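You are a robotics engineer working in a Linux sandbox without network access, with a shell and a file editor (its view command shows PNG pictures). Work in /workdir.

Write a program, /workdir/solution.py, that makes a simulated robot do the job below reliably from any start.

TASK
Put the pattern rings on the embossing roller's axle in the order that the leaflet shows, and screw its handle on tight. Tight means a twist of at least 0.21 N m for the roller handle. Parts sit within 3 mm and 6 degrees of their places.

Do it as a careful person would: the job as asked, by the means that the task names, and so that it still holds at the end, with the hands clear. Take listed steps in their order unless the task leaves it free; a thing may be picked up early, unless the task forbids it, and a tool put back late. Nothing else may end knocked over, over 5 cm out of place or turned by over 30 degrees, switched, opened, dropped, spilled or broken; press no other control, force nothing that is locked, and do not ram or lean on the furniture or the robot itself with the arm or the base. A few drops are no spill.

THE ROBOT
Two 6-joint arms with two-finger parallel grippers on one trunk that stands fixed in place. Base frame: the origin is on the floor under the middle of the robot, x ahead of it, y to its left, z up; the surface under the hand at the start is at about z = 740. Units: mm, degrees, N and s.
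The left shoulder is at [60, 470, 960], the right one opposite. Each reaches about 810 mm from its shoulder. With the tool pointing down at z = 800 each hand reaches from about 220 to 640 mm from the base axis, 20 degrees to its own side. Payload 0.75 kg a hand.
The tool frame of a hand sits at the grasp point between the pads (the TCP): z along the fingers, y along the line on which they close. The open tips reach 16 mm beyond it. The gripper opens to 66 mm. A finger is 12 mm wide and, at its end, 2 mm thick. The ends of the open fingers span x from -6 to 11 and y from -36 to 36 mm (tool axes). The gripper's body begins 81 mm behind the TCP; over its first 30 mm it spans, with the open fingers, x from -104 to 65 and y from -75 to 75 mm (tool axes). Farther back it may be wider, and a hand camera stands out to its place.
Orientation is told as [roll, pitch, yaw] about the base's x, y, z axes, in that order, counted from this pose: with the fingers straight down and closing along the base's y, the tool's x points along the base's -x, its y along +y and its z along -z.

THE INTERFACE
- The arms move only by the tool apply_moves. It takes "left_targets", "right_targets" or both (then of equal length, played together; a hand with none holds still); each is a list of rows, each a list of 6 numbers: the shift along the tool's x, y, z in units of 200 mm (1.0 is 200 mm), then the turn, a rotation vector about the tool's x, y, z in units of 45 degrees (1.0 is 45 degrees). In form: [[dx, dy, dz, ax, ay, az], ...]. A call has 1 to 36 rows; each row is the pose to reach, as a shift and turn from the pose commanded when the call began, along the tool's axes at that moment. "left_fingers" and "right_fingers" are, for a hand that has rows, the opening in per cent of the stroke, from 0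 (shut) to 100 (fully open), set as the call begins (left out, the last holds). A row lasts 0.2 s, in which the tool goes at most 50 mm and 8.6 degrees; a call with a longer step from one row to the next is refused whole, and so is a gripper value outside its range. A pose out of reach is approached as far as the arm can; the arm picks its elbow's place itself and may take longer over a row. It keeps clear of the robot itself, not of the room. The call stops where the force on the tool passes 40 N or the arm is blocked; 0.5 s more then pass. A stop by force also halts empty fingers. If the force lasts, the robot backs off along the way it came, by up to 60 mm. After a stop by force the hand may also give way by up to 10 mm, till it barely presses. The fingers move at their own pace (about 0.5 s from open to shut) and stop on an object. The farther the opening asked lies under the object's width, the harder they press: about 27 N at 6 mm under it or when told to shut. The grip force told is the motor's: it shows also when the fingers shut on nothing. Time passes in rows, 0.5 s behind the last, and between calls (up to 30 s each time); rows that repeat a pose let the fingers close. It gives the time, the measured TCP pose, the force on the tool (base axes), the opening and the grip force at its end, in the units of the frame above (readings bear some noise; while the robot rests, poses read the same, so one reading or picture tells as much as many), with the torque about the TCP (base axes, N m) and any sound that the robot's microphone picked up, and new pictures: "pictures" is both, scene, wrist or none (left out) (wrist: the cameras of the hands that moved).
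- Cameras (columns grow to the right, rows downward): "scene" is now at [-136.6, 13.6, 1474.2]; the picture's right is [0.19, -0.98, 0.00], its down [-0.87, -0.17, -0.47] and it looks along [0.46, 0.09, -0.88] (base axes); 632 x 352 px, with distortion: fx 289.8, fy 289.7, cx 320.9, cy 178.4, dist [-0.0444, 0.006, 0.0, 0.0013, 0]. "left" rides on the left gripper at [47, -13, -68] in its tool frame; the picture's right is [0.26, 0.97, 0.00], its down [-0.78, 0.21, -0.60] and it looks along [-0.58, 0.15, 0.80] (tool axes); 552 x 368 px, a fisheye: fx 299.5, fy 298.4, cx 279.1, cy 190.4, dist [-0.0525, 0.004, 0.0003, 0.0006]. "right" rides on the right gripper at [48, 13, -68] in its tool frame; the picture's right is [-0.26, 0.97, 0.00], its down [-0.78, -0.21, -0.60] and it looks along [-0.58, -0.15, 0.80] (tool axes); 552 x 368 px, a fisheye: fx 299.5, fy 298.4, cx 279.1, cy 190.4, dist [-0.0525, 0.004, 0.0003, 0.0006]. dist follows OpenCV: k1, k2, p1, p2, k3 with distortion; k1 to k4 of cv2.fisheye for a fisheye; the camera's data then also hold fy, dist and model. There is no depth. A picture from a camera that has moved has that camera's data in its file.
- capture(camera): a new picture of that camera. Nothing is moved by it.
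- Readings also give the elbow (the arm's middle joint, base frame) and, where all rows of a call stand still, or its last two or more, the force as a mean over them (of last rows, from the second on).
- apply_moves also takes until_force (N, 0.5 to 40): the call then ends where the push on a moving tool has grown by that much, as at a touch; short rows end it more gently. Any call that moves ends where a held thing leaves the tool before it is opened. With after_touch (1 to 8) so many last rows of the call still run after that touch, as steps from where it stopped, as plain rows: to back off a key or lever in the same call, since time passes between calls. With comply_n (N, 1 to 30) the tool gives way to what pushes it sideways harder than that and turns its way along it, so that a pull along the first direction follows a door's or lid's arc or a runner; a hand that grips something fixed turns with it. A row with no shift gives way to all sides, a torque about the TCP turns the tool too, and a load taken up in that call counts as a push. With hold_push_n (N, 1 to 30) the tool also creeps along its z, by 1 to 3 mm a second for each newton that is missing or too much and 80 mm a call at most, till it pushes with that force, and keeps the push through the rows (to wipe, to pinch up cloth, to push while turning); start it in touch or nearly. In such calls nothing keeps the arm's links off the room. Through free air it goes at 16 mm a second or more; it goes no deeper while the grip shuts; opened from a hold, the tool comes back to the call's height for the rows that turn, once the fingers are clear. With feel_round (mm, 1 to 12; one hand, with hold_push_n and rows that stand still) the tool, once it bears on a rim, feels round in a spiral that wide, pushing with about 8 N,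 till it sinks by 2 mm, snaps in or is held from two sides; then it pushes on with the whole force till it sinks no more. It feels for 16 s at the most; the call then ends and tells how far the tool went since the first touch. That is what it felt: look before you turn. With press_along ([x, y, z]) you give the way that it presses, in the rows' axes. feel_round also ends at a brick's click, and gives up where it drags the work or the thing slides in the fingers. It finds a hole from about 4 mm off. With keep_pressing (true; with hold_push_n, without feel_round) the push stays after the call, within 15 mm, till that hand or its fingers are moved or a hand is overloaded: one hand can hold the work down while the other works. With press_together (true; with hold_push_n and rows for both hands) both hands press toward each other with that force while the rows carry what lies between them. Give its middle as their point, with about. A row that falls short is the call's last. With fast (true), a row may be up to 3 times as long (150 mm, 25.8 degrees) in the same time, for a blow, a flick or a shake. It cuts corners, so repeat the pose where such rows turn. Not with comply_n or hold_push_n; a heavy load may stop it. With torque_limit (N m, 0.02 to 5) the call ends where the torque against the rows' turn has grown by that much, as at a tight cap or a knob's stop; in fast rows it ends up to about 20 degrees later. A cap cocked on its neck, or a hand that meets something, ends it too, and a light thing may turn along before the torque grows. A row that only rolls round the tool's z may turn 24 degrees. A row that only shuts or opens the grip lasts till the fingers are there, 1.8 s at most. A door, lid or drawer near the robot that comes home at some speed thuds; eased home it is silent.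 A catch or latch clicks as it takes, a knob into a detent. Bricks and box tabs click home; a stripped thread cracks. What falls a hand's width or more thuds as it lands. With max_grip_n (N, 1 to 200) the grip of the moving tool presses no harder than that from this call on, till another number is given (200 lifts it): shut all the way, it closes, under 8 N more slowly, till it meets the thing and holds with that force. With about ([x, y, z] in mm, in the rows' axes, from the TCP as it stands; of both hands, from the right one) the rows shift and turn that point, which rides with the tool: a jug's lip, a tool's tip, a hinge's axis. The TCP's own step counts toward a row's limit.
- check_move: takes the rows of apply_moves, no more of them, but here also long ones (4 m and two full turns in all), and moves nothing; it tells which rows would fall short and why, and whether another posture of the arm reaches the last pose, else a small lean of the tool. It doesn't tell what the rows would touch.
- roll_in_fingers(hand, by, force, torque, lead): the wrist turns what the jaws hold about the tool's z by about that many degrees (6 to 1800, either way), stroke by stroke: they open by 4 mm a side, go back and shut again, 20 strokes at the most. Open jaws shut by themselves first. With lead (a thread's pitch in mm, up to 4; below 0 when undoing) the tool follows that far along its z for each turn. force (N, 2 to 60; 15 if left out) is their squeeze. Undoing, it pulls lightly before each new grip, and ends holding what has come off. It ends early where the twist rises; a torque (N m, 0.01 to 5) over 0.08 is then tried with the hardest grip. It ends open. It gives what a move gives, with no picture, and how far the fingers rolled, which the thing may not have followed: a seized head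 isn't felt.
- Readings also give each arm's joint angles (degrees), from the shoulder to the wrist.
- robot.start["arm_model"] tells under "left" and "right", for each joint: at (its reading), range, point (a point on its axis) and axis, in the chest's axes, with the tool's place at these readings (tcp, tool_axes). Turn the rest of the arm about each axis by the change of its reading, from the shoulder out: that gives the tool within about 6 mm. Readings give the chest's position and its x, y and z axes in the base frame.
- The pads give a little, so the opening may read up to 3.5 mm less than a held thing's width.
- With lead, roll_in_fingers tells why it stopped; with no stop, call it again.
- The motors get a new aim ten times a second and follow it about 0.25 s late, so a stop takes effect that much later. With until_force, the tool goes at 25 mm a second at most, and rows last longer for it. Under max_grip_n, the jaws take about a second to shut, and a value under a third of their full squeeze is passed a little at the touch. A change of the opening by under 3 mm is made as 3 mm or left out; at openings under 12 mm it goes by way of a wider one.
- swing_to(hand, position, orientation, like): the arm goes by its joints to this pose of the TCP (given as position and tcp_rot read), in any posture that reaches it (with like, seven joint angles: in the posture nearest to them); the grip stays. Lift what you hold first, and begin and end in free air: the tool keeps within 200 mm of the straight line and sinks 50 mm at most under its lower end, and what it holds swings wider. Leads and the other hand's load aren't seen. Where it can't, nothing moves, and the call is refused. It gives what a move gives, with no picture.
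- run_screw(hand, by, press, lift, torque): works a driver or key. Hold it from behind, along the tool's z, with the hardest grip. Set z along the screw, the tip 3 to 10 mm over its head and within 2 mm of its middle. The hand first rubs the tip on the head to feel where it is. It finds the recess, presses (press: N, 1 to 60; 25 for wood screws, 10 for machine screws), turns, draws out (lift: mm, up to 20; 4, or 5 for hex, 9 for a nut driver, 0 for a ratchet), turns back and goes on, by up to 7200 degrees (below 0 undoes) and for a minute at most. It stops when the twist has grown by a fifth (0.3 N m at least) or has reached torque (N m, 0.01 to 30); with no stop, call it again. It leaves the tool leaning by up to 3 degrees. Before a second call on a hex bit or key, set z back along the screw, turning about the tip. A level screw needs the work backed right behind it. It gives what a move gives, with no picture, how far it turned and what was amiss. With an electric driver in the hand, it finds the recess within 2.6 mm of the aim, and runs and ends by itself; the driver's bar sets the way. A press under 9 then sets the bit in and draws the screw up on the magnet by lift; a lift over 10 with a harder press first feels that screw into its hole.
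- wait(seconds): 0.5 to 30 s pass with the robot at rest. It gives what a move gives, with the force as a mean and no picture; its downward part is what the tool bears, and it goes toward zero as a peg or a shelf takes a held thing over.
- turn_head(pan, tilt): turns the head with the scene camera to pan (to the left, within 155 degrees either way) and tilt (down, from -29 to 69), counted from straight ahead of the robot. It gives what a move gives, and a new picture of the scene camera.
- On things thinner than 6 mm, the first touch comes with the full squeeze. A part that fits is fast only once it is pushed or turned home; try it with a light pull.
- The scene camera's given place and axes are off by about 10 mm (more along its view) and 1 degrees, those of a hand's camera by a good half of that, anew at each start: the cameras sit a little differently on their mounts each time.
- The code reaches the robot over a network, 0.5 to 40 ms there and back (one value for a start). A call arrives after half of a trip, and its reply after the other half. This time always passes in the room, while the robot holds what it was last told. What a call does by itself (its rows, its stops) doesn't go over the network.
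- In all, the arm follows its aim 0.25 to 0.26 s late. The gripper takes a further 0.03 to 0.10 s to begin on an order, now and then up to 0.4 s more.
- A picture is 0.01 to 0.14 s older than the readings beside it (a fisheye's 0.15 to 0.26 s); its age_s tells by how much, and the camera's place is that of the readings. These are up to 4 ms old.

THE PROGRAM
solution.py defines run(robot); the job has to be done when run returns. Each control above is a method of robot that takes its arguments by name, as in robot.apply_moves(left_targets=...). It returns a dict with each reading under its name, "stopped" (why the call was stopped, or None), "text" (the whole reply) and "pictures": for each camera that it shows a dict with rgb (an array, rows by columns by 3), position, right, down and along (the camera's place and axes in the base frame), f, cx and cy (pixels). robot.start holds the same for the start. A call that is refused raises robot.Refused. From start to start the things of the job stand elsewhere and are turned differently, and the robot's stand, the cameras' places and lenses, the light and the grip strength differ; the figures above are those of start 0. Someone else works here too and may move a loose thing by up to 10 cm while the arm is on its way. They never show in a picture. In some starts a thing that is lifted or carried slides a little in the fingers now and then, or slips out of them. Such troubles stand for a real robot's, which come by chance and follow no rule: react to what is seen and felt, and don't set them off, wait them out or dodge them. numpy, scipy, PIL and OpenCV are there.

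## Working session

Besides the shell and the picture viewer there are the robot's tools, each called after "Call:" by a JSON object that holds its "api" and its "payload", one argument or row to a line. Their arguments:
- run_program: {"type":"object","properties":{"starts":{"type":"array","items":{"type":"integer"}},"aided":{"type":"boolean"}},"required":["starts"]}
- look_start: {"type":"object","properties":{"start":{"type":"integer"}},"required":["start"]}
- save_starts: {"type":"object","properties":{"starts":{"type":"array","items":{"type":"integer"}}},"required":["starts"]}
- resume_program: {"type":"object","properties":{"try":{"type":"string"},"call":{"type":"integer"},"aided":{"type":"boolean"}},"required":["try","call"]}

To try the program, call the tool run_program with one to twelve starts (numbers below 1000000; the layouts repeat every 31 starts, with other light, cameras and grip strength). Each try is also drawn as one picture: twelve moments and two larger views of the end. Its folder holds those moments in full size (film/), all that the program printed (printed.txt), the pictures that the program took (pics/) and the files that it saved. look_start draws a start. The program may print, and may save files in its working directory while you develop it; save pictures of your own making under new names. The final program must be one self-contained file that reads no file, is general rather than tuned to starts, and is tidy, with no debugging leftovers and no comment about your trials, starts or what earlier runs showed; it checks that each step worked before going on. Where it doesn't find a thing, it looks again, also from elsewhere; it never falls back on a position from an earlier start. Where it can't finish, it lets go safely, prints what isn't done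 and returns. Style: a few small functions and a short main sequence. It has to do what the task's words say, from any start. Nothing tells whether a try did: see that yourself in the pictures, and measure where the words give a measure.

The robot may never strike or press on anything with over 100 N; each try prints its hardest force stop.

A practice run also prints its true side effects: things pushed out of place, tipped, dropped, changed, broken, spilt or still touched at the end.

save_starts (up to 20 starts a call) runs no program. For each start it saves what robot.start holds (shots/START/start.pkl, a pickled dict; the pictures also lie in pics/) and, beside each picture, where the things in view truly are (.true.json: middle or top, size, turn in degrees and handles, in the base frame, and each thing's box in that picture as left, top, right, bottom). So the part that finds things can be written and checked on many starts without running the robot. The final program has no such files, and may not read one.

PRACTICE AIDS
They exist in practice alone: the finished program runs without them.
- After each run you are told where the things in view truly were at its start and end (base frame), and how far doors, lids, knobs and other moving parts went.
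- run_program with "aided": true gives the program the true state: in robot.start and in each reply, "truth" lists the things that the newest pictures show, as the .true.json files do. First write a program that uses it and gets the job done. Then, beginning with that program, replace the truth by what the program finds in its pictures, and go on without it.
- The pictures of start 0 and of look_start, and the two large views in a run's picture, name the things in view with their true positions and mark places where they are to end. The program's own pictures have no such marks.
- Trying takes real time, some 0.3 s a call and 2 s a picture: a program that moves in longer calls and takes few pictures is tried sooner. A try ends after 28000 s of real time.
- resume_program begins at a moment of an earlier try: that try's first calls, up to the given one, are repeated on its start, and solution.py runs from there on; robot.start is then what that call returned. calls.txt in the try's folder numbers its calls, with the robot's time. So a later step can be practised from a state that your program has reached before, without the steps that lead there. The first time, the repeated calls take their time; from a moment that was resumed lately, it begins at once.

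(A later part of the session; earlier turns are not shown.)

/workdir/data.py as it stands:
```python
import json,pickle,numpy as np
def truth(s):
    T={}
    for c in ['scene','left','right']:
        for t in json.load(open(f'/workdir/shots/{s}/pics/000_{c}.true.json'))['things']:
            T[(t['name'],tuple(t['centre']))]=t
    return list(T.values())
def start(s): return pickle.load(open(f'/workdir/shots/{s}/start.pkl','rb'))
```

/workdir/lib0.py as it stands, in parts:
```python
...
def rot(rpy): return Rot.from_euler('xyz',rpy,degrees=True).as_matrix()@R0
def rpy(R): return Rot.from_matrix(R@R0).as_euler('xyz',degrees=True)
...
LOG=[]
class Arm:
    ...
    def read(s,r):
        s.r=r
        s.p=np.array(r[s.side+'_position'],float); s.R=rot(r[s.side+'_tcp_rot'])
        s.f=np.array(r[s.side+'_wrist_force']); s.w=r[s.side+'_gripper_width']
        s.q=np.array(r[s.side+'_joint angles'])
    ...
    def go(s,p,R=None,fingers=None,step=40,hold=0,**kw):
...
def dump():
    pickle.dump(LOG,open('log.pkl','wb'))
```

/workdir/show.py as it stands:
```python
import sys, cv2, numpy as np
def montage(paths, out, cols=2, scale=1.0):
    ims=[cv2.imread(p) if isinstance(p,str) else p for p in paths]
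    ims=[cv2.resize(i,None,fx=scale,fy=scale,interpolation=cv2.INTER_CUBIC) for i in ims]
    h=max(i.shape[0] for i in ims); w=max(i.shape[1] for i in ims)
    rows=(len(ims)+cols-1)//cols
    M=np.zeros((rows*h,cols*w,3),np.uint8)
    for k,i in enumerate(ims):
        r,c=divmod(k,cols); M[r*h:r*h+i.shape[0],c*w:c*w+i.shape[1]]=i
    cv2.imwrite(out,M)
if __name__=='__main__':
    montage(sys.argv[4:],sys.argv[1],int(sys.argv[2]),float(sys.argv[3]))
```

View /workdir/v/a.png

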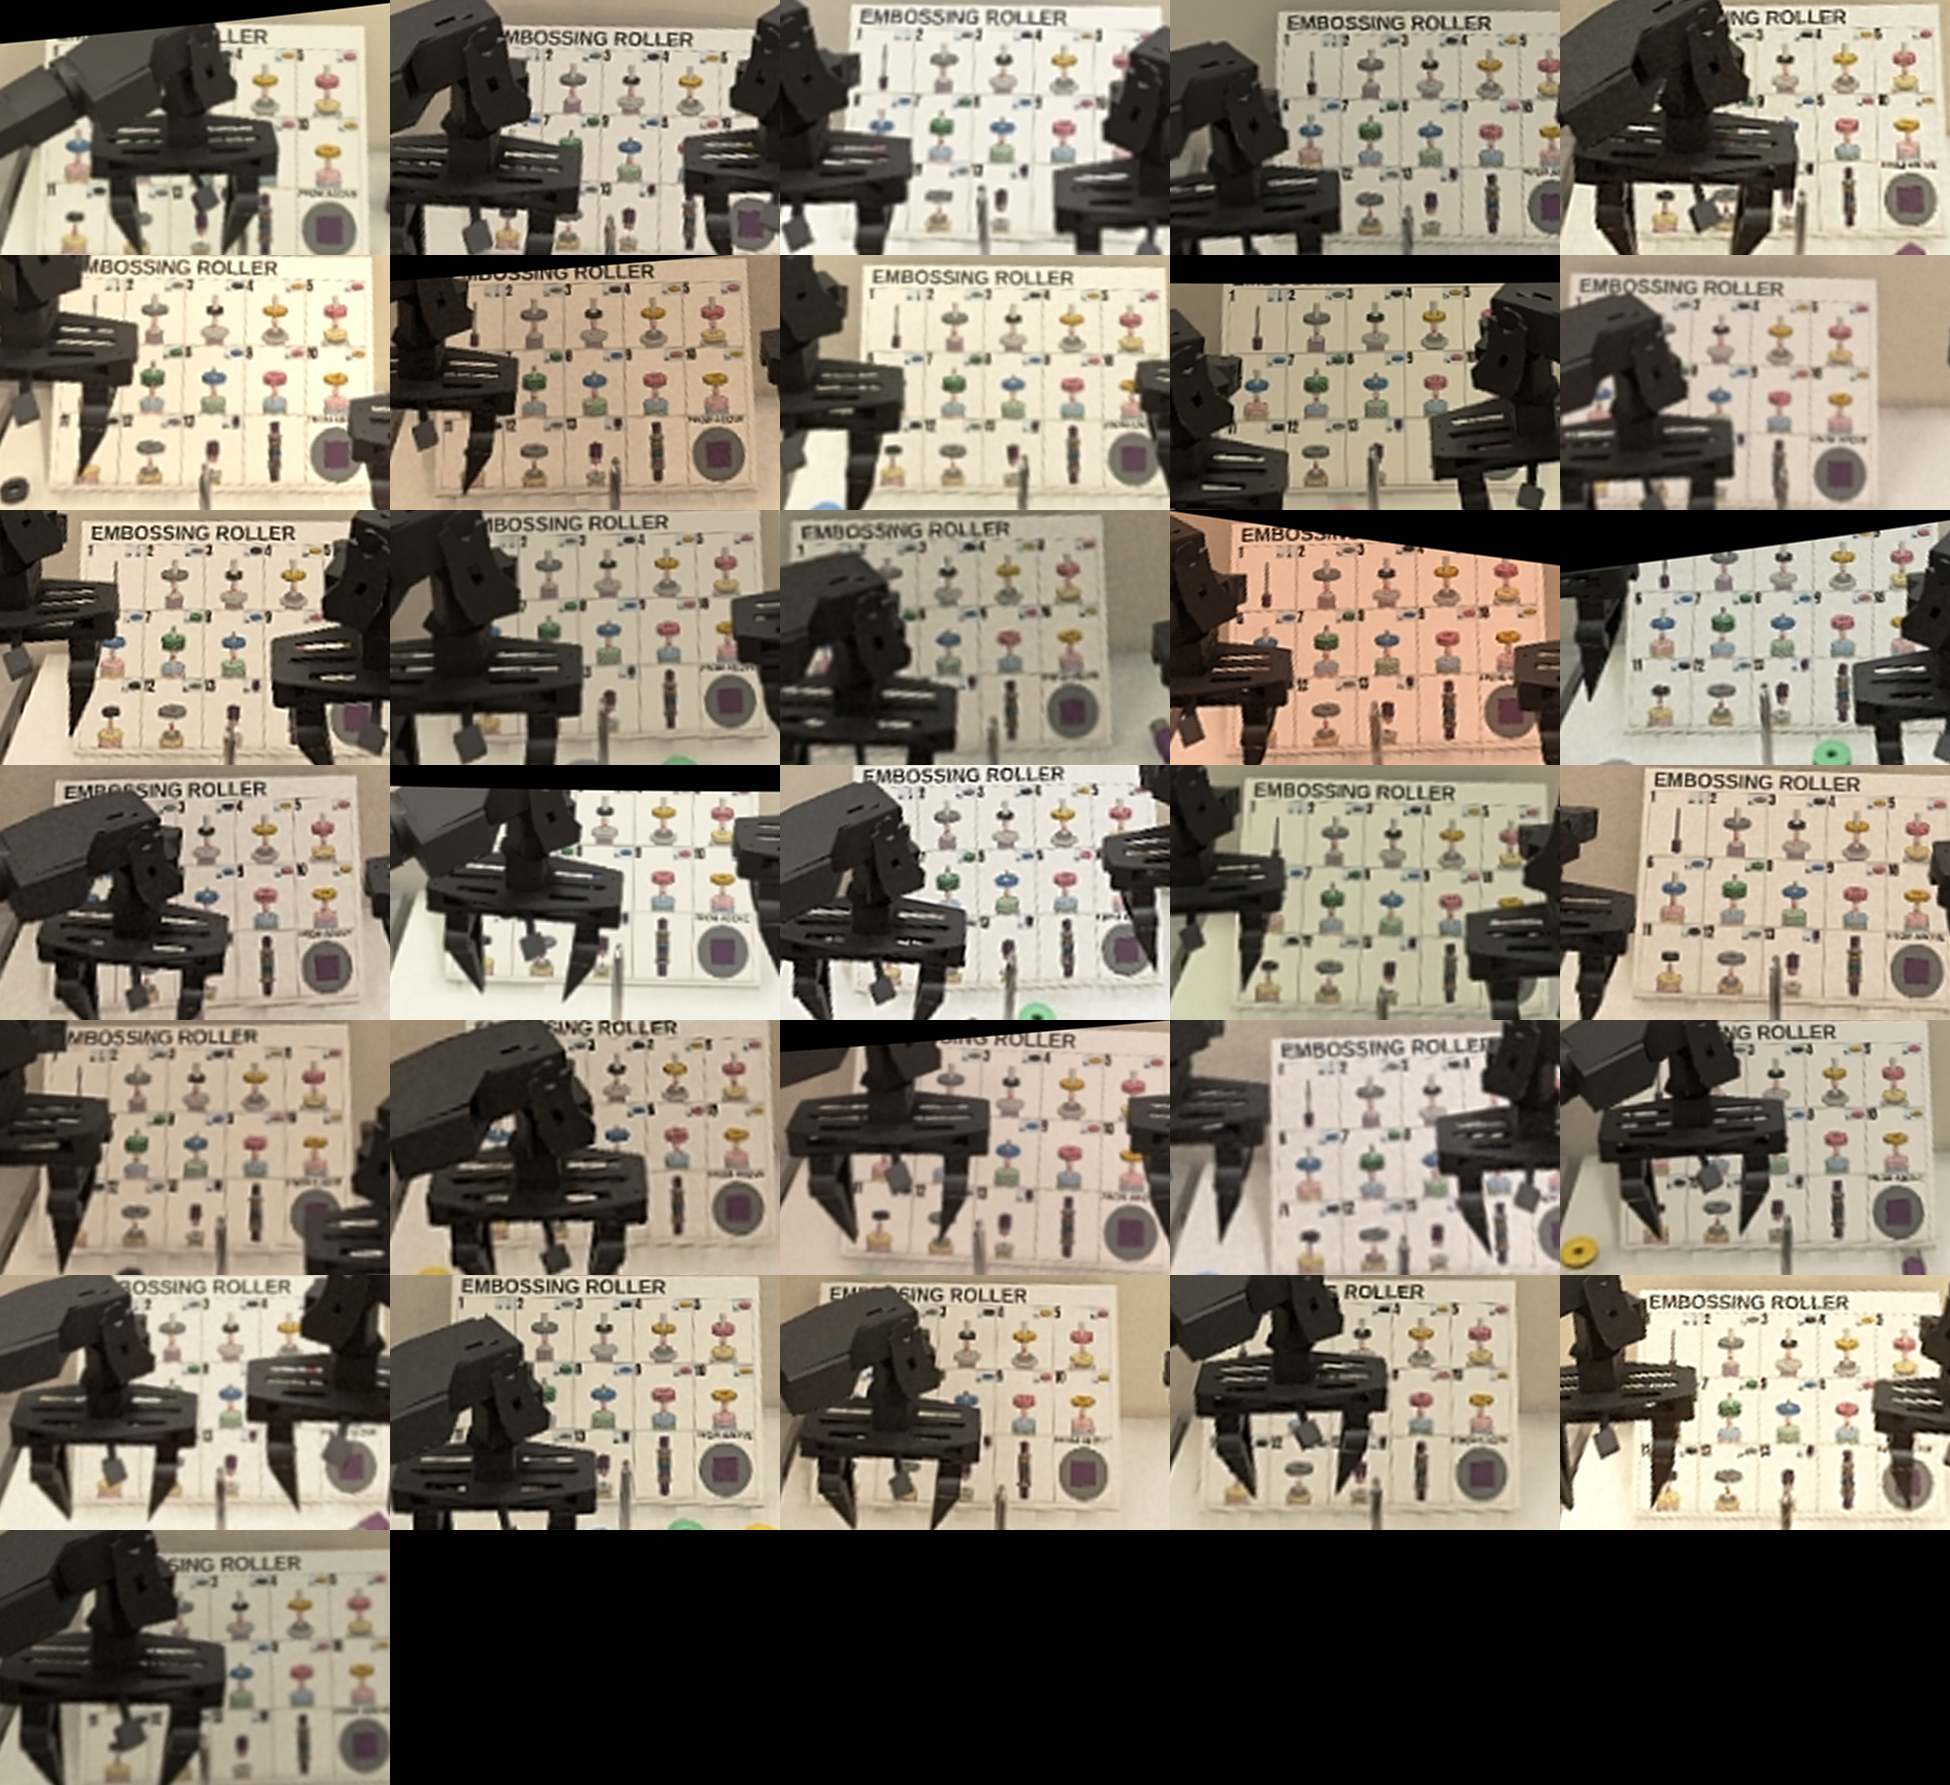

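```bash
cd /workdir; cat > kin.py <<'EOF'
import numpy as np
from scipy.spatial.transform import Rotation as Rot
def turn(axis,deg): return Rot.from_rotvec(np.asarray(axis,float)*deg,degrees=True).as_matrix()
X,Y,Z=np.eye(3)
CT=np.array([[0,0,1.],[0,1,0],[-1,0,0]])
def fk(q,s):
    """q six joints, s=+1 right, -1 left"""
    R=turn(Z,s*q[0])@turn(Y,q[1]); p=np.array([60,-470.*s,959.8])+R@[60,0,300]
    R=R@turn(Y,q[2]-90); p=p+R@[300,0,0]
    R=R@turn(X,s*q[3])@turn(Y,q[4])@turn(X,s*q[5]); p=p+R@[199.7,0,0]
    return p,R@CT
def ik(p,R,s):
    w=p-199.7*R[:,2]-[60,-470.*s,959.8]
    h=np.degrees(np.arctan2(w[1],w[0])); d=np.linalg.norm(w); a=np.hypot(60,300)
    c=(d*d-a*a-300**2)/(2*a*300)
    if abs(c)>1: return None
    e=np.arccos(c); off=np.arctan2(60,300)
    up=np.arctan2(np.hypot(w[0],w[1]),w[2])-np.arctan2(300*np.sin(e),a+300*np.cos(e))
    q2=np.degrees(up-off); q3=np.degrees(e+off)
    M=(turn(Z,h)@turn(Y,q2+q3-90)).T@R@CT.T
    a4,a5,a6=Rot.from_matrix(M).as_euler('XYX',degrees=True)
    if abs(a4)>90: a4-=180*np.sign(a4); a6-=180*np.sign(a6); a5=-a5
    return np.array([s*h,q2,q3,s*a4,a5,s*a6])
EOF
python3 - <<'EOF'
from kin import *
from lib0 import *
from data import *
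for k in range(0,31,4):
    S=start(k)
    for side,s in(('left',-1),('right',1)):
        q=np.delete(S['arm_model'][side]['at'],2); p,R=fk(q,s)
        print(p-S[side+'_position'],rpy(R)-S[side+'_tcp_rot'],ik(p,R,s)-q, S['chest position'],S['chest axes'][0])
for r in pickle.load(open('runs/004_start1/log.pkl','rb')):
    for side,s in(('left',-1),('right',1)):
        q=np.delete(r[side+'_joint angles'],2); p,R=fk(q,s)
        print(p-r[side+'_position'],rpy(R)-r[side+'_tcp_rot'],end=' | ')
    print()
EOF
```

```text
[ 0.12 -0.23 -0.64] [-0.    0.09 -0.06] [-0.  0. -0.  0.  0. -0.] [-0.1, -0.0, 959.8] [1.0, 0.0, 0.0]
[ 0.07  0.2  -0.17] [0.01 0.09 0.01] [ 0. -0.  0. -0. -0.  0.] [-0.1, -0.0, 959.8] [1.0, 0.0, 0.0]
[ 0.08 -0.37 -0.45] [-0.02  0.05 -0.1 ] [ 0. -0. -0. -0.  0. -0.] [-0.1, -0.1, 960.1] [1.0, 0.0, 0.0]
[ 0.34  0.16 -0.2 ] [0.02 0.05 0.02] [ 0.  0. -0. -0.  0.  0.] [-0.1, -0.1, 960.1] [1.0, 0.0, 0.0]
[ 0.22 -0.48 -0.23] [ 0.01 -0.   -0.05] [ 0.  0.  0. -0. -0.  0.] [-0.0, -0.0, 960.1] [1.0, 0.0, 0.0]
[ 0.36  0.42 -0.29] [-0.04  0.07  0.01] [ 0.  0. -0.  0.  0. -0.] [-0.0, -0.0, 960.1] [1.0, 0.0, 0.0]
[ 0.05 -0.46 -0.35] [ 0.    0.03 -0.02] [ 0.  0. -0. -0.  0.  0.] [-0.1, 0.1, 960.1] [1.0, 0.0, 0.0]
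[ 0.09  0.45 -0.18] [0.04 0.   0.04] [-0.  0. -0. -0.  0. -0.] [-0.1, 0.1, 960.1] [1.0, 0.0, 0.0]
[ 0.13 -0.57 -0.33] [-0.02  0.06 -0.04] [ 0.  0. -0. -0.  0.  0.] [-0.1, -0.1, 959.9] [1.0, 0.0004, 0.0]
[ 0.13  0.23 -0.17] [-0.01 -0.    0.01] [ 0.  0.  0.  0. -0.  0.] [-0.1, -0.1, 959.9] [1.0, 0.0004, 0.0]
[ 0.07 -0.3  -0.07] [ 0.01  0.03 -0.06] [ 0.  0. -0.  0.  0.  0.] [0.0, -0.2, 960.0] [1.0, 0.0, 0.0]
[ 0.2   0.22 -0.3 ] [0.05 0.1  0.08] [-0. -0.  0.  0.  0. -0.] [0.0, -0.2, 960.0] [1.0, 0.0, 0.0]
[ 0.13 -0.25 -0.36] [ 0.02  0.03 -0.05] [ 0.  0.  0.  0. -0.  0.] [-0.2, 0.0, 960.0] [1.0, 0.0, 0.0]
[ 0.23  0.25 -0.05] [-0.03  0.06  0.07] [ 0. -0.  0.  0.  0. -0.] [-0.2, 0.0, 960.0] [1.0, 0.0, 0.0]
[ 0.22 -0.31 -0.37] [ 0.04  0.05 -0.08] [ 0. -0.  0.  0. -0. -0.] [0.1, 0.0, 960.1] [1.0, 0.0, 0.0]
[-0.01  0.29 -0.21] [-0.02  0.06  0.1 ] [ 0. -0.  0.  0. -0.  0.] [0.1, 0.0, 960.1] [1.0, 0.0, 0.0]
[ 0.35 -0.71 -0.12] [-0.08 -0.   -0.1 ] | [ 0.64  0.24 -0.06] [ 0.    0.01 -0.02] | 
[ 0.4  -0.21 -0.31] [0.06 0.14 0.01] | [ 0.18  0.27 -0.11] [0.04 0.05 0.08] | 
[ 0.65 -0.21  0.09] [ 0.01 -0.04 -0.09] | [ 0.28  0.27 -0.01] [0.04 0.05 0.08] | 
[-0.07 -0.51 -0.63] [ 0.03  0.07 -0.13] | [ 0.15  0.28 -0.43] [-0.01  0.13  0.08] | 
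[ 0.4   0.15 -0.38] [-0.01 -0.    0.02] | [0.12 0.2  0.16] [0.04 0.05 0.08] | 
[ 0.23 -0.32 -0.47] [-0.    0.03 -0.02] | [0.22 0.2  0.16] [0.04 0.05 0.08] | 
[ 0.39 -0.03 -0.05] [-0.02 -0.01 -0.06] | [0.22 0.3  0.16] [0.04 0.05 0.08] | 
[ 0.25 -0.03 -0.63] [ 0.11  0.03 -0.14] | [0.22 0.2  0.06] [0.04 0.05 0.08] | 
[ 0.43 -0.05 -0.63] [0.08 0.09 0.  ] | [-0.01  0.   -0.36] [-0.01  0.13  0.08] | 
[ 0.2  -0.14 -0.55] [-0.02  0.07  0.04] | [0.26 0.2  0.12] [ 0.09 -0.04  0.08] | 
[ 0.61 -0.45  0.08] [-0.02 -0.03 -0.06] | [ 0.1   0.28 -0.15] [0.05 0.07 0.07] | 
[ 0.45 -0.3  -0.34] [ 0.01  0.07 -0.06] | [ 0.45  0.37 -0.51] [-0.06  0.01  0.08] | 
[ 0.55 -0.4  -0.34] [ 0.01  0.07 -0.06] | [0.54 0.35 0.15] [ 0.05 -0.05 -0.  ] | 
```

```bash
cd /workdir; cat > e2.py <<'EOF'
SH={'left':np.array([60,470.]),'right':np.array([60,-470.])}
def lean(side,xy,tilt,dh=0):
    d=np.array(xy[:2])-SH[side]
    return rot([0,-tilt,np.degrees(np.arctan2(d[1],d[0]))+dh])
def run(robot):
    L=Arm(robot,'left'); Rr=Arm(robot,'right')
    things=robot.start['truth']
    ax=np.array([t for t in things if t['name']=='roller axle'][0]['centre']); top=np.r_[ax[:2],942]
    h=np.array([t for t in things if t['name']=='roller handle'][0]['centre'])
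    print(robot.start['left_position'],robot.start['left_tcp_rot'],robot.start['right_position'],robot.start['right_tcp_rot'])
    L.cR=Rr.cR=rot([0,0,0])
    Rr.go([300,-330,1050],lean('right',[300,-330],0))
    L.go([300,300,1050],lean('left',[300,300],0))
    r=robot.turn_head(pan=0,tilt=50); LOG.append(r)
    RL=lean('left',ax,30); RR=lean('right',ax,55)
    print(robot.check_move(left_targets=[[0,0,-2,0,0,0]]))
    L.go(top+[0,0,60],RL)
    L.go(top+[0,0,25],RL,pictures='wrist')
    hd=np.r_[(ax[:2]-SH['right'])/np.linalg.norm(ax[:2]-SH['right']),0]
    Rr.go(top-hd*230+[0,0,90],RR,pictures='both')
    Rr.go(top-hd*150+[0,0,30],RR,pictures='both')
    p0=top+[0,0,50]
    L.go(p0,RL)
    for axis in np.eye(3):
        for d in [2,4,6,8,10,12,10,8,6,4,2,0,-2,-4,-6,-8,-10,-8,-6,-4,-2,0]:
            L.go(p0+axis*d)
    r=robot.wait(seconds=3); L.read(r); print('wait',L.p,L.f); print(r['text'])
    L.go(top+[0,0,25],RL,fingers=75,hold=4,pictures='wrist')
    L.go(top+[0,0,25],RL,fingers=40,hold=4,pictures='wrist')
    L.go(top+[0,0,25],RL,fingers=0,hold=4,pictures='wrist')
    LOG.append(robot.capture(camera='right'))
    L.go(top+[0,0,60],RL,fingers=100)
    L.go([300,300,1050],lean('left',[300,300],0))
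    Rr.go(top-hd*60+[0,0,0],lean('right',ax,45),pictures='wrist')
    Rr.go(top-hd*15+[0,0,0],lean('right',ax,45),pictures='wrist')
    Rr.go(top-hd*150+[0,0,30],RR)
    Rr.go([h[0],h[1],950],rot([0,0,90]))
    Rr.go([h[0],h[1],810],rot([0,0,90]),pictures='wrist')
    Rr.go([h[0],h[1],810],rot([0,0,0]),pictures='wrist')
    Rr.go([h[0],h[1],810],rot([0,0,-90]),pictures='wrist')
    Rr.go([h[0],h[1],950],rot([0,0,-90]))
    dump()
EOF
cat lib0.py e2.py > solution.py
```

```text
(no output)
```

Call:
{"api": "run_program", "payload": {
  "starts": [10],
  "aided": true
}}

```text
start 10: the program ran to its end; ended at 87 s after 90 calls; force stops 0; side effects: none; picture: runs/005_start10/film.png
truly, at the start (base frame, mm): guide ring middle [421.0, 233.0, 744.0], turned -90.0 degrees; spacer ring middle [354.0, 26.0, 745.0], turned -136.0 degrees; fluted ring middle [506.0, 57.0, 744.0], turned 151.0 degrees; ribbed ring middle [323.0, -52.0, 747.0], turned 68.0 degrees; beaded ring middle [530.0, 184.0, 745.0], turned -12.0 degrees; quilted ring middle [529.0, -29.0, 751.0], turned 74.0 degrees; beaded ring middle [534.0, -203.0, 745.0], turned 126.0 degrees; ribbed ring middle [311.0, 242.0, 747.0], turned 106.0 degrees; fluted ring middle [368.0, 105.0, 744.0], turned -137.0 degrees; spacer ring middle [281.0, 110.0, 745.0], turned 16.0 degrees; guide ring middle [476.0, -319.0, 744.0], turned -40.0 degrees; roller handle middle [321.0, -219.0, 754.0], turned 93.0 degrees; roller axle middle [440.0, 10.0, 845.0], turned -90.0 degrees; sugar rose middle [292.0, 460.0, 781.0], turned -90.0 degrees; short pillar middle [396.0, 460.0, 796.0], turned -90.0 degrees; heart topper middle [344.0, 485.0, 796.0], turned -90.0 degrees
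truly, at the end (base frame, mm): guide ring middle [421.0, 233.0, 744.0], turned -90.0 degrees; spacer ring middle [354.0, 26.0, 745.0], turned -136.0 degrees; fluted ring middle [506.0, 57.0, 744.0], turned 151.0 degrees; ribbed ring middle [323.0, -52.0, 747.0], turned 68.0 degrees; beaded ring middle [530.0, 184.0, 745.0], turned -12.0 degrees; quilted ring middle [529.0, -29.0, 751.0], turned 74.0 degrees; beaded ring middle [534.0, -203.0, 745.0], turned 126.0 degrees; ribbed ring middle [311.0, 242.0, 747.0], turned 106.0 degrees; fluted ring middle [368.0, 105.0, 744.0], turned -137.0 degrees; spacer ring middle [281.0, 110.0, 745.0], turned 16.0 degrees; guide ring middle [476.0, -319.0, 744.0], turned -40.0 degrees; roller handle middle [321.0, -219.0, 754.0], turned 93.0 degrees; pink macaron box inner wall middle [362.0, -388.0, 741.0], turned to 0.0 degrees (shut 90.0, open 0.0); pink macaron box wall top middle [362.0, -415.0, 741.0], turned to -0.0 degrees (shut 90.0, open 0.0); roller axle middle [440.0, 10.0, 845.0], turned -90.0 degrees; pink macaron box front wall middle [362.0, -443.0, 741.0], turned to -0.0 degrees (shut 90.0, open 0.0)
truly, parts that move: pink macaron box inner wall turns from 90 (shut) to 0 (open) degrees: 0 at the start, 0 to 0 on the way, 0 at the end; pink macaron box wall top turns from 90 (shut) to 0 (open) degrees: -0 at the start, -0 to -0 on the way, -0 at the end; pink macaron box right front ear turns from 90 (shut) to 0 (open) degrees: -0 at the start, -0 to -0 on the way, -0 at the end; pink macaron box front wall turns from 90 (shut) to 0 (open) degrees: -0 at the start, -0 to -0 on the way, -0 at the end
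 -0.66, 0.35]
right_moment: [0.0, 0.03, 0.01]
right_gripper_width: 66.0
right_grip_force: 0.1
right_joint angles: [51.6, -1.5, 0.0, 126.1, 4.9, 1.3, -4.9]
right_elbow: [91.9, -429.1, 1261.0]
chest position: [0.3, -0.0, 960.0]
chest axes: [[1.0, 0.0, 0.0], [0.0, 1.0, 0.0], [0.0, 0.0, 1.0]]
head pan, tilt: [0.0, 50.0]
left cmd [440.  10. 967.] [ -0.   -30.   -50.44] got [438.3  10.3 961.5] [ -0.3 -28.7 -50.3] f [ 4.3 -6.2  1.4] w 50.0 q [50.5 30.6  0.  69.3  0.2 51.5  0. ] None
left cmd [440.  10. 967.] [ -0.   -30.   -50.44] got [438.3  10.5 961.4] [ -0.2 -28.7 -50.4] f [-1.1  0.3 -0.8] w 26.0 q [50.5 30.6  0.  69.3  0.2 51.5 -0.1] None
left cmd [440.  10. 967.] [ -0.   -30.   -50.44] got [438.4  10.6 961.2] [ -0.1 -28.7 -50.4] f [ 2.6 -2.1  1.4] w 0.0 q [50.5 30.6  0.  69.3  0.1 51.5 -0.1] None
left cmd [ 440.   10. 1002.] [ -0.   -30.   -50.44] got [437.1  11.2 982.8] [ -0.1 -27.3 -50.5] f [-0.3 -0.1 -3.5] w 66.0 q [50.5 30.5  0.  64.8  0.2 57.4 -0.1] None
left cmd [ 300.  300. 1050.] [  0.     0.   -35.31] got [ 303.2  297.6 1050.8] [ -0.2   0.5 -35.6] f [ 4.7 -3.7  1.5] w 66.0 q [ 35.2 -11.1   0.  104.    0.2  87.7  -0.4] None
right cmd [402.76 -37.04 942.  ] [  0.   -45.    51.63] got [399.5 -40.5 941.5] [  0.2 -44.4  51.6] f [-3.1 -4.8  0.1] w 66.0 q [ 51.6  17.1   0.  101.8   0.8  16.8  -0.9] None
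right cmd [430.69  -1.76 942.  ] [  0.   -45.    51.63] got [428.2  -5.  940.4] [  0.3 -44.3  51.4] f [-3.9 -5.5 -0.3] w 66.0 q [51.6 24.9  0.  89.5  0.5 21.3 -0.4] None
right cmd [ 346.89 -107.61  972.  ] [  0.   -55.    51.63] got [ 348.8 -106.7  966.5] [  0.1 -53.4  51.4] f [ 3.9  3.6 -1.8] w 66.0 q [ 51.5   0.    0.  125.5   1.5   1.1  -1.5] None
right cmd [ 321. -219.  950.] [ 0.  0. 90.] got [ 319.4 -220.8  951.8] [ 0.6 -0.1 89.7] f [-2.7 -3.8 -0.5] w 66.0 q [ 43.6   3.9   0.  106.4   0.5  70.1 -46.3] None
right cmd [ 321. -219.  810.] [ 0.  0. 90.] got [ 321.5 -218.8  817.8] [ 0.3 -0.2 89.9] f [1.  0.1 2.9] w 66.0 q [ 43.6  17.8   0.  116.6   0.4  45.7 -46.6] None
right cmd [ 321. -219.  810.] [0. 0. 0.] got [ 320.7 -219.1  813.9] [0.1 0.1 0.6] f [1.4 0.4 1.8] w 66.0 q [ 43.8  18.2   0.  116.9   0.3  45.   43. ] None
right cmd [ 321. -219.  810.] [  0.   0. -90.] got [ 320.  -219.6  813.6] [ -0.4  -0.1 -89.5] f [-0.4 -0.6  0.6] w 66.0 q [ 43.8  18.3   0.  116.9   0.3  45.1 133.1] None
right cmd [ 321. -219.  950.] [  0.   0. -90.] got [ 319. -220.  944.] [ -1.3  -0.8 -89.5] f [-0.9  0.8 -2.7] w 66.0 q [ 43.8   5.1   0.  106.4   0.3  70.  133.2] None
```

```bash
cd /workdir; head -80 runs/005_start10/printed.txt | cut -c1-220; ls runs/005_start10/pics/*.png; cd runs/005_start10/pics; python3 ../../../show.py ../../../v/a.png 2 1.7 005_left.png 006_right.png 007_right.png 078_left.png 079_right.png 083_right.png
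```

```text
[316.2, 157.7, 1071.0] [0.7, 0.7, -0.2] [268.9, -103.4, 1067.9] [-0.6, 0.5, 0.3]
right cmd [ 300. -330. 1050.] [ 0.    0.   30.26] got [ 300.3 -327.4 1051. ] [ 0.3  0.8 30.3] f [4.9 2.3 1.6] w 66.0 q [ 30.5 -14.5   0.  107.3   0.3  88.1   0.2] None
left cmd [ 300.  300. 1050.] [  0.     0.   -35.31] got [ 302.5  299.4 1051.5] [ -0.2   1.2 -35.3] f [ 5.8 -4.   3.1] w 66.0 q [ 35.1 -11.    0.  103.8   0.2  88.5  -0.3] None
{'stopped': None, 'text': 'left hand would fall short: row 1 (row 1: joint 5 at its end (1 is at the shoulder); short by 219.0 mm and 0.0 degrees; no clear posture reaches the last pose from here)', 'left hand would fall
left cmd [ 440.   10. 1002.] [ -0.   -30.   -50.44] got [435.5  14.4 998.1] [  0.  -28.2 -50.5] f [-6.   7.2 -1.1] w 66.0 q [50.5 28.8  0.  64.9  0.  58.1  0. ] None
left cmd [440.  10. 967.] [ -0.   -30.   -50.44] got [438.7  10.7 970.3] [ -0.1 -29.3 -50.3] f [ 1.2 -0.7  2.8] w 66.0 q [50.5 29.9  0.  69.   0.  51.9  0.1] None
right cmd [ 297.24 -170.33 1032.  ] [  0.   -55.    51.63] got [ 297.  -171.7 1036.4] [  0.2 -54.4  51.5] f [0.5 0.2 2.3] w 66.0 q [ 51.3 -22.8   0.  133.8   1.4  14.7  -1.5] None
right cmd [ 346.89 -107.61  972.  ] [  0.   -55.    51.63] got [ 344.5 -112.3  972.7] [  0.  -53.8  51.6] f [-3.1 -3.2  1.6] w 66.0 q [ 51.4  -1.9   0.  126.7   4.4   1.5  -4.6] None
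left cmd [440.  10. 992.] [ -0.   -30.   -50.44] got [437.4  11.4 982.5] [ -0.2 -28.2 -50.4] f [-4.   4.5 -2.5] w 66.0 q [50.5 29.9  0.  66.2  0.1 55.7  0. ] None
left cmd [442.  10. 992.] [ -0.   -30.   -50.44] got [438.4  10.  986.8] [ -0.1 -28.6 -50.4] f [-6.6  7.  -2.9] w 66.0 q [50.5 29.9  0.  65.5  0.1 56.1 -0.1] None
left cmd [444.  10. 992.] [ -0.   -30.   -50.44] got [440.4  11.1 988.4] [ -0.2 -28.7 -50.4] f [-6.8  8.1 -2.6] w 66.0 q [50.3 29.9  0.  65.2  0.3 56.2 -0.3] None
left cmd [446.  10. 992.] [ -0.   -30.   -50.44] got [442.3  11.1 988.7] [ -0.2 -28.8 -50.4] f [-6.9  8.3 -3.4] w 66.0 q [50.1 30.2  0.  64.7  0.4 56.4 -0.5] None
left cmd [448.  10. 992.] [ -0.   -30.   -50.44] got [444.3  10.6 988.4] [ -0.1 -28.8 -50.4] f [-7.1  8.6 -2.8] w 66.0 q [49.9 30.6  0.  64.1  0.5 56.6 -0.7] None
left cmd [450.  10. 992.] [ -0.   -30.   -50.44] got [446.6  10.5 988.4] [ -0.1 -28.8 -50.5] f [-7.5  8.7 -1.6] w 66.0 q [49.8 30.9  0.  63.5  0.5 56.9 -0.9] None
left cmd [452.  10. 992.] [ -0.   -30.   -50.44] got [448.6  11.2 988.2] [ -0.1 -28.8 -50.5] f [-7.2  9.2 -2.8] w 66.0 q [49.6 31.1  0.  63.2  0.7 57.  -1.2] None
left cmd [450.  10. 992.] [ -0.   -30.   -50.44] got [448.6  11.1 988.3] [ -0.1 -28.8 -50.5] f [-1.6  1.7  0.5] w 66.0 q [49.6 31.1  0.  63.2  0.7 57.  -1.2] None
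left cmd [448.  10. 992.] [ -0.   -30.   -50.44] got [448.5  11.  988.2] [ -0.1 -28.8 -50.4] f [ 2.2 -2.4  2. ] w 66.0 q [49.6 31.2  0.  63.2  0.7 57.  -1.1] None
left cmd [446.  10. 992.] [ -0.   -30.   -50.44] got [446.2  10.5 985.9] [ -0.2 -28.5 -50.4] f [ 5.1 -5.2  2. ] w 66.0 q [49.8 31.2  0.  63.5  0.6 56.9 -0.9] None
left cmd [444.  10. 992.] [ -0.   -30.   -50.44] got [445.3  10.1 984.7] [ -0.2 -28.3 -50.3] f [ 5.8 -6.1  2.5] w 66.0 q [49.9 31.2  0.  63.7  0.5 56.8 -0.7] None
left cmd [442.  10. 992.] [ -0.   -30.   -50.44] got [443.   10.7 980. ] [ -0.2 -27.9 -50.3] f [ 8.2 -8.8  1.8] w 66.0 q [50.1 31.1  0.  64.5  0.4 56.6 -0.5] None
left cmd [440.  10. 992.] [ -0.   -30.   -50.44] got [440.5  10.2 976.6] [ -0.2 -27.6 -50.3] f [  9.4 -10.1   1.5] w 66.0 q [50.3 31.1  0.  65.1  0.3 56.3 -0.2] None
left cmd [438.  10. 992.] [ -0.   -30.   -50.44] got [439.6  10.8 977.3] [ -0.2 -27.6 -50.3] f [  8.4 -10.4   1.6] w 66.0 q [50.4 30.8  0.  65.5  0.2 56.2 -0.1] None
left cmd [436.  10. 992.] [ -0.   -30.   -50.44] got [436.8  10.6 977.6] [ -0.2 -27.7 -50.4] f [ 8.6 -9.7  1.8] w 66.0 q [50.6 30.4  0.  66.1  0.1 55.9  0.1] None
left cmd [434.  10. 992.] [ -0.   -30.   -50.44] got [434.4   9.9 976.8] [ -0.2 -27.7 -50.4] f [  8.1 -10.4   0.3] w 66.0 q [50.9 30.2  0.  66.6  0.  55.6  0.4] None
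left cmd [432.  10. 992.] [ -0.   -30.   -50.44] got [432.9  10.2 977.3] [ -0.2 -27.7 -50.4] f [ 9.3 -9.8  2. ] w 66.0 q [51.  29.9  0.  66.9 -0.1 55.5  0.5] None
left cmd [430.  10. 992.] [ -0.   -30.   -50.44] got [430.7  10.6 977.3] [ -0.2 -27.7 -50.4] f [  8.8 -10.    1.9] w 66.0 q [51.2 29.6  0.  67.5 -0.2 55.2  0.7] None
left cmd [432.  10. 992.] [ -0.   -30.   -50.44] got [430.7  10.7 977.4] [ -0.2 -27.7 -50.5] f [ 4.6 -5.7 -0.7] w 66.0 q [51.2 29.6  0.  67.6 -0.2 55.2  0.7] None
left cmd [434.  10. 992.] [ -0.   -30.   -50.44] got [431.   10.2 978. ] [ -0.2 -27.8 -50.5] f [-2.2  2.4 -4.2] w 66.0 q [51.2 29.6  0.  67.5 -0.2 55.2  0.7] None
left cmd [436.  10. 992.] [ -0.   -30.   -50.44] got [432.7  11.  980. ] [ -0.1 -28.  -50.5] f [-3.5  3.5 -3.5] w 66.0 q [51.  29.5  0.  67.2 -0.1 55.3  0.4] None
left cmd [438.  10. 992.] [ -0.   -30.   -50.44] got [434.4  10.6 984.2] [ -0.1 -28.3 -50.5] f [-5.6  5.7 -3.3] w 66.0 q [50.8 29.5  0.  66.5  0.  55.7  0.3] None
left cmd [440.  10. 992.] [ -0.   -30.   -50.44] got [436.4  11.  986.3] [ -0.1 -28.5 -50.5] f [-5.8  7.  -2.9] w 66.0 q [50.6 29.5  0.  66.2  0.1 55.8  0. ] None
left cmd [440.  12. 992.] [ -0.   -30.   -50.44] got [437.2  11.8 986.6] [ -0.1 -28.5 -50.5] f [-0.5 -0.2 -0.2] w 66.0 q [50.5 29.5  0.  66.2  0.2 55.8 -0.1] None
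left cmd [440.  14. 992.] [ -0.   -30.   -50.44] got [437.8  12.5 985.8] [ -0.2 -28.5 -50.4] f [ 5.  -5.9  2.3] w 66.0 q [50.4 29.5  0.  66.3  0.2 55.7 -0.2] None
left cmd [440.  16. 992.] [ -0.   -30.   -50.44] got [438.2  14.5 982.3] [ -0.2 -28.2 -50.4] f [ 5.1 -6.7  2.2] w 66.0 q [50.2 29.5  0.  66.9  0.3 55.5 -0.4] None
left cmd [440.  18. 992.] [ -0.   -30.   -50.44] got [438.9  16.4 980.5] [ -0.2 -28.  -50.4] f [ 6.5 -8.7  1.7] w 66.0 q [50.  29.5  0.  67.2  0.4 55.4 -0.7] None
left cmd [440.  20. 992.] [ -0.   -30.   -50.44] got [438.8  18.2 978.1] [ -0.1 -27.7 -50.5] f [  8.2 -10.6   1.6] w 66.0 q [49.9 29.4  0.  67.8  0.5 55.2 -0.8] None
left cmd [440.  22. 992.] [ -0.   -30.   -50.44] got [439.1  20.  977.3] [ -0.1 -27.6 -50.5] f [ 8.9 -9.7  0.8] w 66.0 q [49.7 29.2  0.  68.1  0.6 55.1 -1.1] None
left cmd [440.  20. 992.] [ -0.   -30.   -50.44] got [438.6  20.4 977.9] [ -0.1 -27.6 -50.5] f [ 3.8 -4.2 -0.1] w 66.0 q [49.7 29.1  0.  68.3  0.6 55.1 -1.1] None
left cmd [440.  18. 992.] [ -0.   -30.   -50.44] got [439.2  20.2 978.7] [ -0.2 -27.7 -50.4] f [-2.2  2.5 -3.1] w 66.0 q [49.7 29.   0.  68.2  0.6 55.1 -1. ] None
left cmd [440.  16. 992.] [ -0.   -30.   -50.44] got [439.2  18.9 981.2] [ -0.2 -28.1 -50.4] f [-3.9  5.4 -3.9] w 66.0 q [49.8 29.   0.  67.8  0.6 55.1 -0.9] None
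left cmd [440.  14. 992.] [ -0.   -30.   -50.44] got [439.7  16.6 986. ] [ -0.2 -28.5 -50.3] f [-5.9  6.4 -1.3] w 66.0 q [49.9 29.   0.  67.   0.5 55.4 -0.7] None
left cmd [440.  12. 992.] [ -0.   -30.   -50.44] got [439.4  15.3 988.9] [ -0.2 -28.8 -50.3] f [-6.   8.3 -2.4] w 66.0 q [50.  29.1  0.  66.6  0.4 55.6 -0.5] None
left cmd [440.  10. 992.] [ -0.   -30.   -50.44] got [438.8  12.5 988.9] [ -0.2 -28.8 -50.3] f [-6.5  7.9 -2.4] w 66.0 q [50.3 29.4  0.  66.   0.3 55.8 -0.3] None
left cmd [440.   8. 992.] [ -0.   -30.   -50.44] got [439.   11.2 989.3] [ -0.2 -28.8 -50.3] f [-6.8  8.6 -2.4] w 66.0 q [50.4 29.7  0.  65.5  0.3 56.1 -0.2] None
left cmd [440.   6. 992.] [ -0.   -30.   -50.44] got [439.    8.7 988.5] [ -0.2 -28.8 -50.4] f [-4.9  7.3 -2.9] w 66.0 q [50.5 30.1  0.  64.8  0.2 56.4  0. ] None
left cmd [440.   4. 992.] [ -0.   -30.   -50.44] got [438.6   7.1 988.5] [ -0.2 -28.8 -50.4] f [-6.   8.6 -3.5] w 66.0 q [50.7 30.4  0.  64.4  0.1 56.5  0.2] None
left cmd [440.   2. 992.] [ -0.   -30.   -50.44] got [438.6   4.8 988.7] [ -0.2 -28.8 -50.4] f [-6.4  9.5 -2.2] w 66.0 q [50.9 30.8  0.  63.7  0.  56.8  0.3] None
left cmd [440.   0. 992.] [ -0.   -30.   -50.44] got [438.8   3.2 988.5] [ -0.2 -28.8 -50.4] f [-7.4  9.2 -2.7] w 66.0 q [51.  31.1  0.  63.2 -0.1 57.   0.5] None
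left cmd [440.   2. 992.] [ -0.   -30.   -50.44] got [439.1   2.9 988.2] [ -0.2 -28.8 -50.4] f [ 0.5 -1.3  0.9] w 66.0 q [51.  31.2  0.  63.1 -0.1 57.   0.5] None
left cmd [440.   4. 992.] [ -0.   -30.   -50.44] got [438.9   3.3 986.9] [ -0.2 -28.6 -50.4] f [ 4.1 -5.2  2. ] w 66.0 q [51.  31.2  0.  63.3 -0.1 57.   0.5] None
left cmd [440.   6. 992.] [ -0.   -30.   -50.44] got [437.9   3.9 984.7] [ -0.1 -28.4 -50.5] f [ 5.3 -7.3  2.5] w 66.0 q [51.  31.2  0.  63.6 -0.1 56.8  0.5] None
left cmd [440.   8. 992.] [ -0.   -30.   -50.44] got [438.4   6.8 979.7] [ -0.1 -27.9 -50.5] f [ 8.5 -9.8  1.9] w 66.0 q [50.8 31.2  0.  64.5  0.  56.5  0.2] None
left cmd [440.  10. 992.] [ -0.   -30.   -50.44] got [437.5   8.3 976.2] [ -0.1 -27.6 -50.5] f [  8.1 -10.7   1.8] w 66.0 q [50.7 31.1  0.  65.2  0.  56.2  0.1] None
left cmd [440.  10. 994.] [ -0.   -30.   -50.44] got [438.5   8.8 976.9] [ -0.1 -27.6 -50.5] f [ 5.  -8.5 -1.4] w 66.0 q [50.6 31.   0.  65.2  0.1 56.2  0. ] None
left cmd [440.  10. 996.] [ -0.   -30.   -50.44] got [437.6   9.7 976.5] [ -0.1 -27.3 -50.5] f [ 1.  -1.5 -3. ] w 66.0 q [50.6 31.   0.  65.2  0.1 56.5  0. ] None
left cmd [440.  10. 998.] [ -0.   -30.   -50.44] got [437.1  10.2 976.7] [ -0.1 -27.1 -50.5] f [ 1.1  0.  -4.5] w 66.0 q [50.6 31.   0.  65.2  0.1 56.8  0. ] None
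left cmd [ 440.   10. 1000.] [ -0.   -30.   -50.44] got [437.1  10.3 978. ] [ -0.1 -27.  -50.5] f [ 0.5  0.3 -4.8] w 66.0 q [50.6 30.9  0.  64.9  0.1 57.2  0. ] None
left cmd [ 440.   10. 1002.] [ -0.   -30.   -50.44] got [437.   10.3 980.2] [ -0.1 -27.1 -50.5] f [ 1.  -0.1 -4.9] w 66.0 q [50.6 30.9  0.  64.6  0.1 57.5  0. ] None
left cmd [ 440.   10. 1004.] [ -0.   -30.   -50.44] got [437.4  10.2 982.4] [ -0.2 -27.1 -50.5] f [ 1.  -0.1 -4.5] w 66.0 q [50.6 30.9  0.  64.2  0.1 57.9  0. ] None
left cmd [ 440.   10. 1002.] [ -0.   -30.   -50.44] got [437.5  10.1 982.9] [ -0.2 -27.1 -50.5] f [ 1.9 -1.9 -2.7] w 66.0 q [50.6 30.9  0.  64.2  0.1 57.9  0. ] None
left cmd [ 440.   10. 1000.] [ -0.   -30.   -50.44] got [437.9   9.7 983.5] [ -0.2 -27.4 -50.5] f [ 4.3 -6.3  0.5] w 66.0 q [50.6 30.9  0.  64.1  0.1 57.7  0. ] None
left cmd [440.  10. 998.] [ -0.   -30.   -50.44] got [438.8   8.8 984.2] [ -0.2 -27.8 -50.5] f [  7.7 -10.1   1.3] w 66.0 q [50.6 30.8  0.  64.2  0.1 57.2  0. ] None
left cmd [440.  10. 996.] [ -0.   -30.   -50.44] got [439.    8.4 983.6] [ -0.2 -27.9 -50.5] f [ 8.2 -9.4  0.6] w 66.0 q [50.6 30.8  0.  64.4  0.1 56.9  0. ] None
left cmd [440.  10. 994.] [ -0.   -30.   -50.44] got [438.6   9.2 980.8] [ -0.2 -27.8 -50.5] f [ 6.5 -9.2  1.6] w 66.0 q [50.6 30.8  0.  64.9  0.1 56.5  0. ] None
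left cmd [440.  10. 992.] [ -0.   -30.   -50.44] got [439.    8.8 980.9] [ -0.1 -28.  -50.5] f [ 6.  -8.4  1.5] w 66.0 q [50.6 30.8  0.  65.   0.1 56.3  0. ] None
left cmd [440.  10. 990.] [ -0.   -30.   -50.44] got [438.9   8.9 979.4] [ -0.1 -28.1 -50.5] f [ 6.8 -8.6  1.5] w 66.0 q [50.6 30.8  0.  65.3  0.1 55.9  0. ] None
left cmd [440.  10. 988.] [ -0.   -30.   -50.44] got [439.    8.9 978.2] [ -0.1 -28.1 -50.4] f [ 5.6 -7.7  1.4] w 66.0 q [50.6 30.8  0.  65.6  0.1 55.6  0. ] None
left cmd [440.  10. 986.] [ -0.   -30.   -50.44] got [439.1   9.  976.7] [ -0.1 -28.2 -50.4] f [ 5.6 -8.2  1.9] w 66.0 q [50.5 30.7  0.  65.9  0.1 55.3  0. ] None
left cmd [440.  10. 984.] [ -0.   -30.   -50.44] got [438.4   9.4 974.5] [ -0.2 -28.1 -50.4] f [ 6.3 -6.8  2.2] w 66.0 q [50.5 30.7  0.  66.3  0.1 54.9  0. ] None
left cmd [440.  10. 982.] [ -0.   -30.   -50.44] got [438.3   9.9 972.3] [ -0.2 -28.1 -50.4] f [ 6.7 -8.3  1.8] w 66.0 q [50.5 30.7  0.  66.7  0.1 54.6  0. ] None
left cmd [440.  10. 984.] [ -0.   -30.   -50.44] got [438.2   9.9 972.3] [ -0.2 -28.1 -50.4] f [ 2.5 -2.9 -0.6] w 66.0 q [50.5 30.7  0.  66.7  0.1 54.5  0. ] None
left cmd [440.  10. 986.] [ -0.   -30.   -50.44] got [437.9  10.3 972.2] [ -0.2 -27.9 -50.4] f [ 1.6 -0.7 -1.6] w 66.0 q [50.5 30.7  0.  66.7  0.1 54.7  0. ] None
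left cmd [440.  10. 988.] [ -0.   -30.   -50.44] got [437.4  10.9 972.2] [ -0.2 -27.6 -50.4] f [-1.1  1.5 -3.9] w 66.0 q [50.5 30.7  0.  66.7  0.1 55.   0. ] None
left cmd [440.  10. 990.] [ -0.   -30.   -50.44] got [437.5  10.9 973.9] [ -0.2 -27.6 -50.4] f [-1.8  1.7 -3.6] w 66.0 q [50.5 30.7  0.  66.4  0.1 55.5  0. ] None
left cmd [440.  10. 992.] [ -0.   -30.   -50.44] got [437.4  10.8 974.8] [ -0.2 -27.5 -50.4] f [-1.1  1.4 -3.6] w 66.0 q [50.5 30.6  0.  66.2  0.1 55.7  0. ] None
wait [437.9  10.3 977.7] [-0.2  0.6 -2.8]
clock: 63.6
left_position: [437.9, 10.3, 977.7]
left_tcp_rot: [-0.2, -27.8, -50.4]
left_wrist_force: [-0.2, 0.6, -2.8]
runs/005_start10/pics/000_left.png
runs/005_start10/pics/000_right.png
runs/005_start10/pics/000_scene.png
runs/005_start10/pics/003_scene.png
runs/005_start10/pics/006_left.png
runs/005_start10/pics/007_right.png
runs/005_start10/pics/007_scene.png
runs/005_start10/pics/008_right.png
runs/005_start10/pics/008_scene.png
runs/005_start10/pics/087_left.png
runs/005_start10/pics/088_left.png
runs/005_start10/pics/089_left.png
runs/005_start10/pics/091_right.png
runs/005_start10/pics/094_right.png
runs/005_start10/pics/095_right.png
runs/005_start10/pics/099_right.png
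runs/005_start10/pics/101_right.png
runs/005_start10/pics/102_right.png[ WARN:0@0.010] global loadsave.cpp:275 findDecoder imread_('005_left.png'): can't open/read file: check file path/integrity
[ WARN:0@0.010] global loadsave.cpp:275 findDecoder imread_('006_right.png'): can't open/read file: check file path/integrity
[ WARN:0@0.018] global loadsave.cpp:275 findDecoder imread_('078_left.png'): can't open/read file: check file path/integrity
[ WARN:0@0.018] global loadsave.cpp:275 findDecoder imread_('079_right.png'): can't open/read file: check file path/integrity
[ WARN:0@0.018] global loadsave.cpp:275 findDecoder imread_('083_right.png'): can't open/read file: check file path/integrity
Traceback (most recent call last):
  File "/workdir/runs/005_start10/pics/../../../show.py", line 12, in <module>
    montage(sys.argv[4:],sys.argv[1],int(sys.argv[2]),float(sys.argv[3]))
    ~~~~~~~^^^^^^^^^^^^^^^^^^^^^^^^^^^^^^^^^^^^^^^^^^^^^^^^^^^^^^^^^^^^^^
  File "/workdir/runs/005_start10/pics/../../../show.py", line 4, in montage
    ims=[cv2.resize(i,None,fx=scale,fy=scale,interpolation=cv2.INTER_CUBIC) for i in ims]
         ~~~~~~~~~~^^^^^^^^^^^^^^^^^^^^^^^^^^^^^^^^^^^^^^^^^^^^^^^^^^^^^^^^
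cv2.error: OpenCV(4.12.0) /io/opencv/modules/imgproc/src/resize.cpp:4208: error: (-215:Assertion failed) !ssize.empty() in function 'resize'
```

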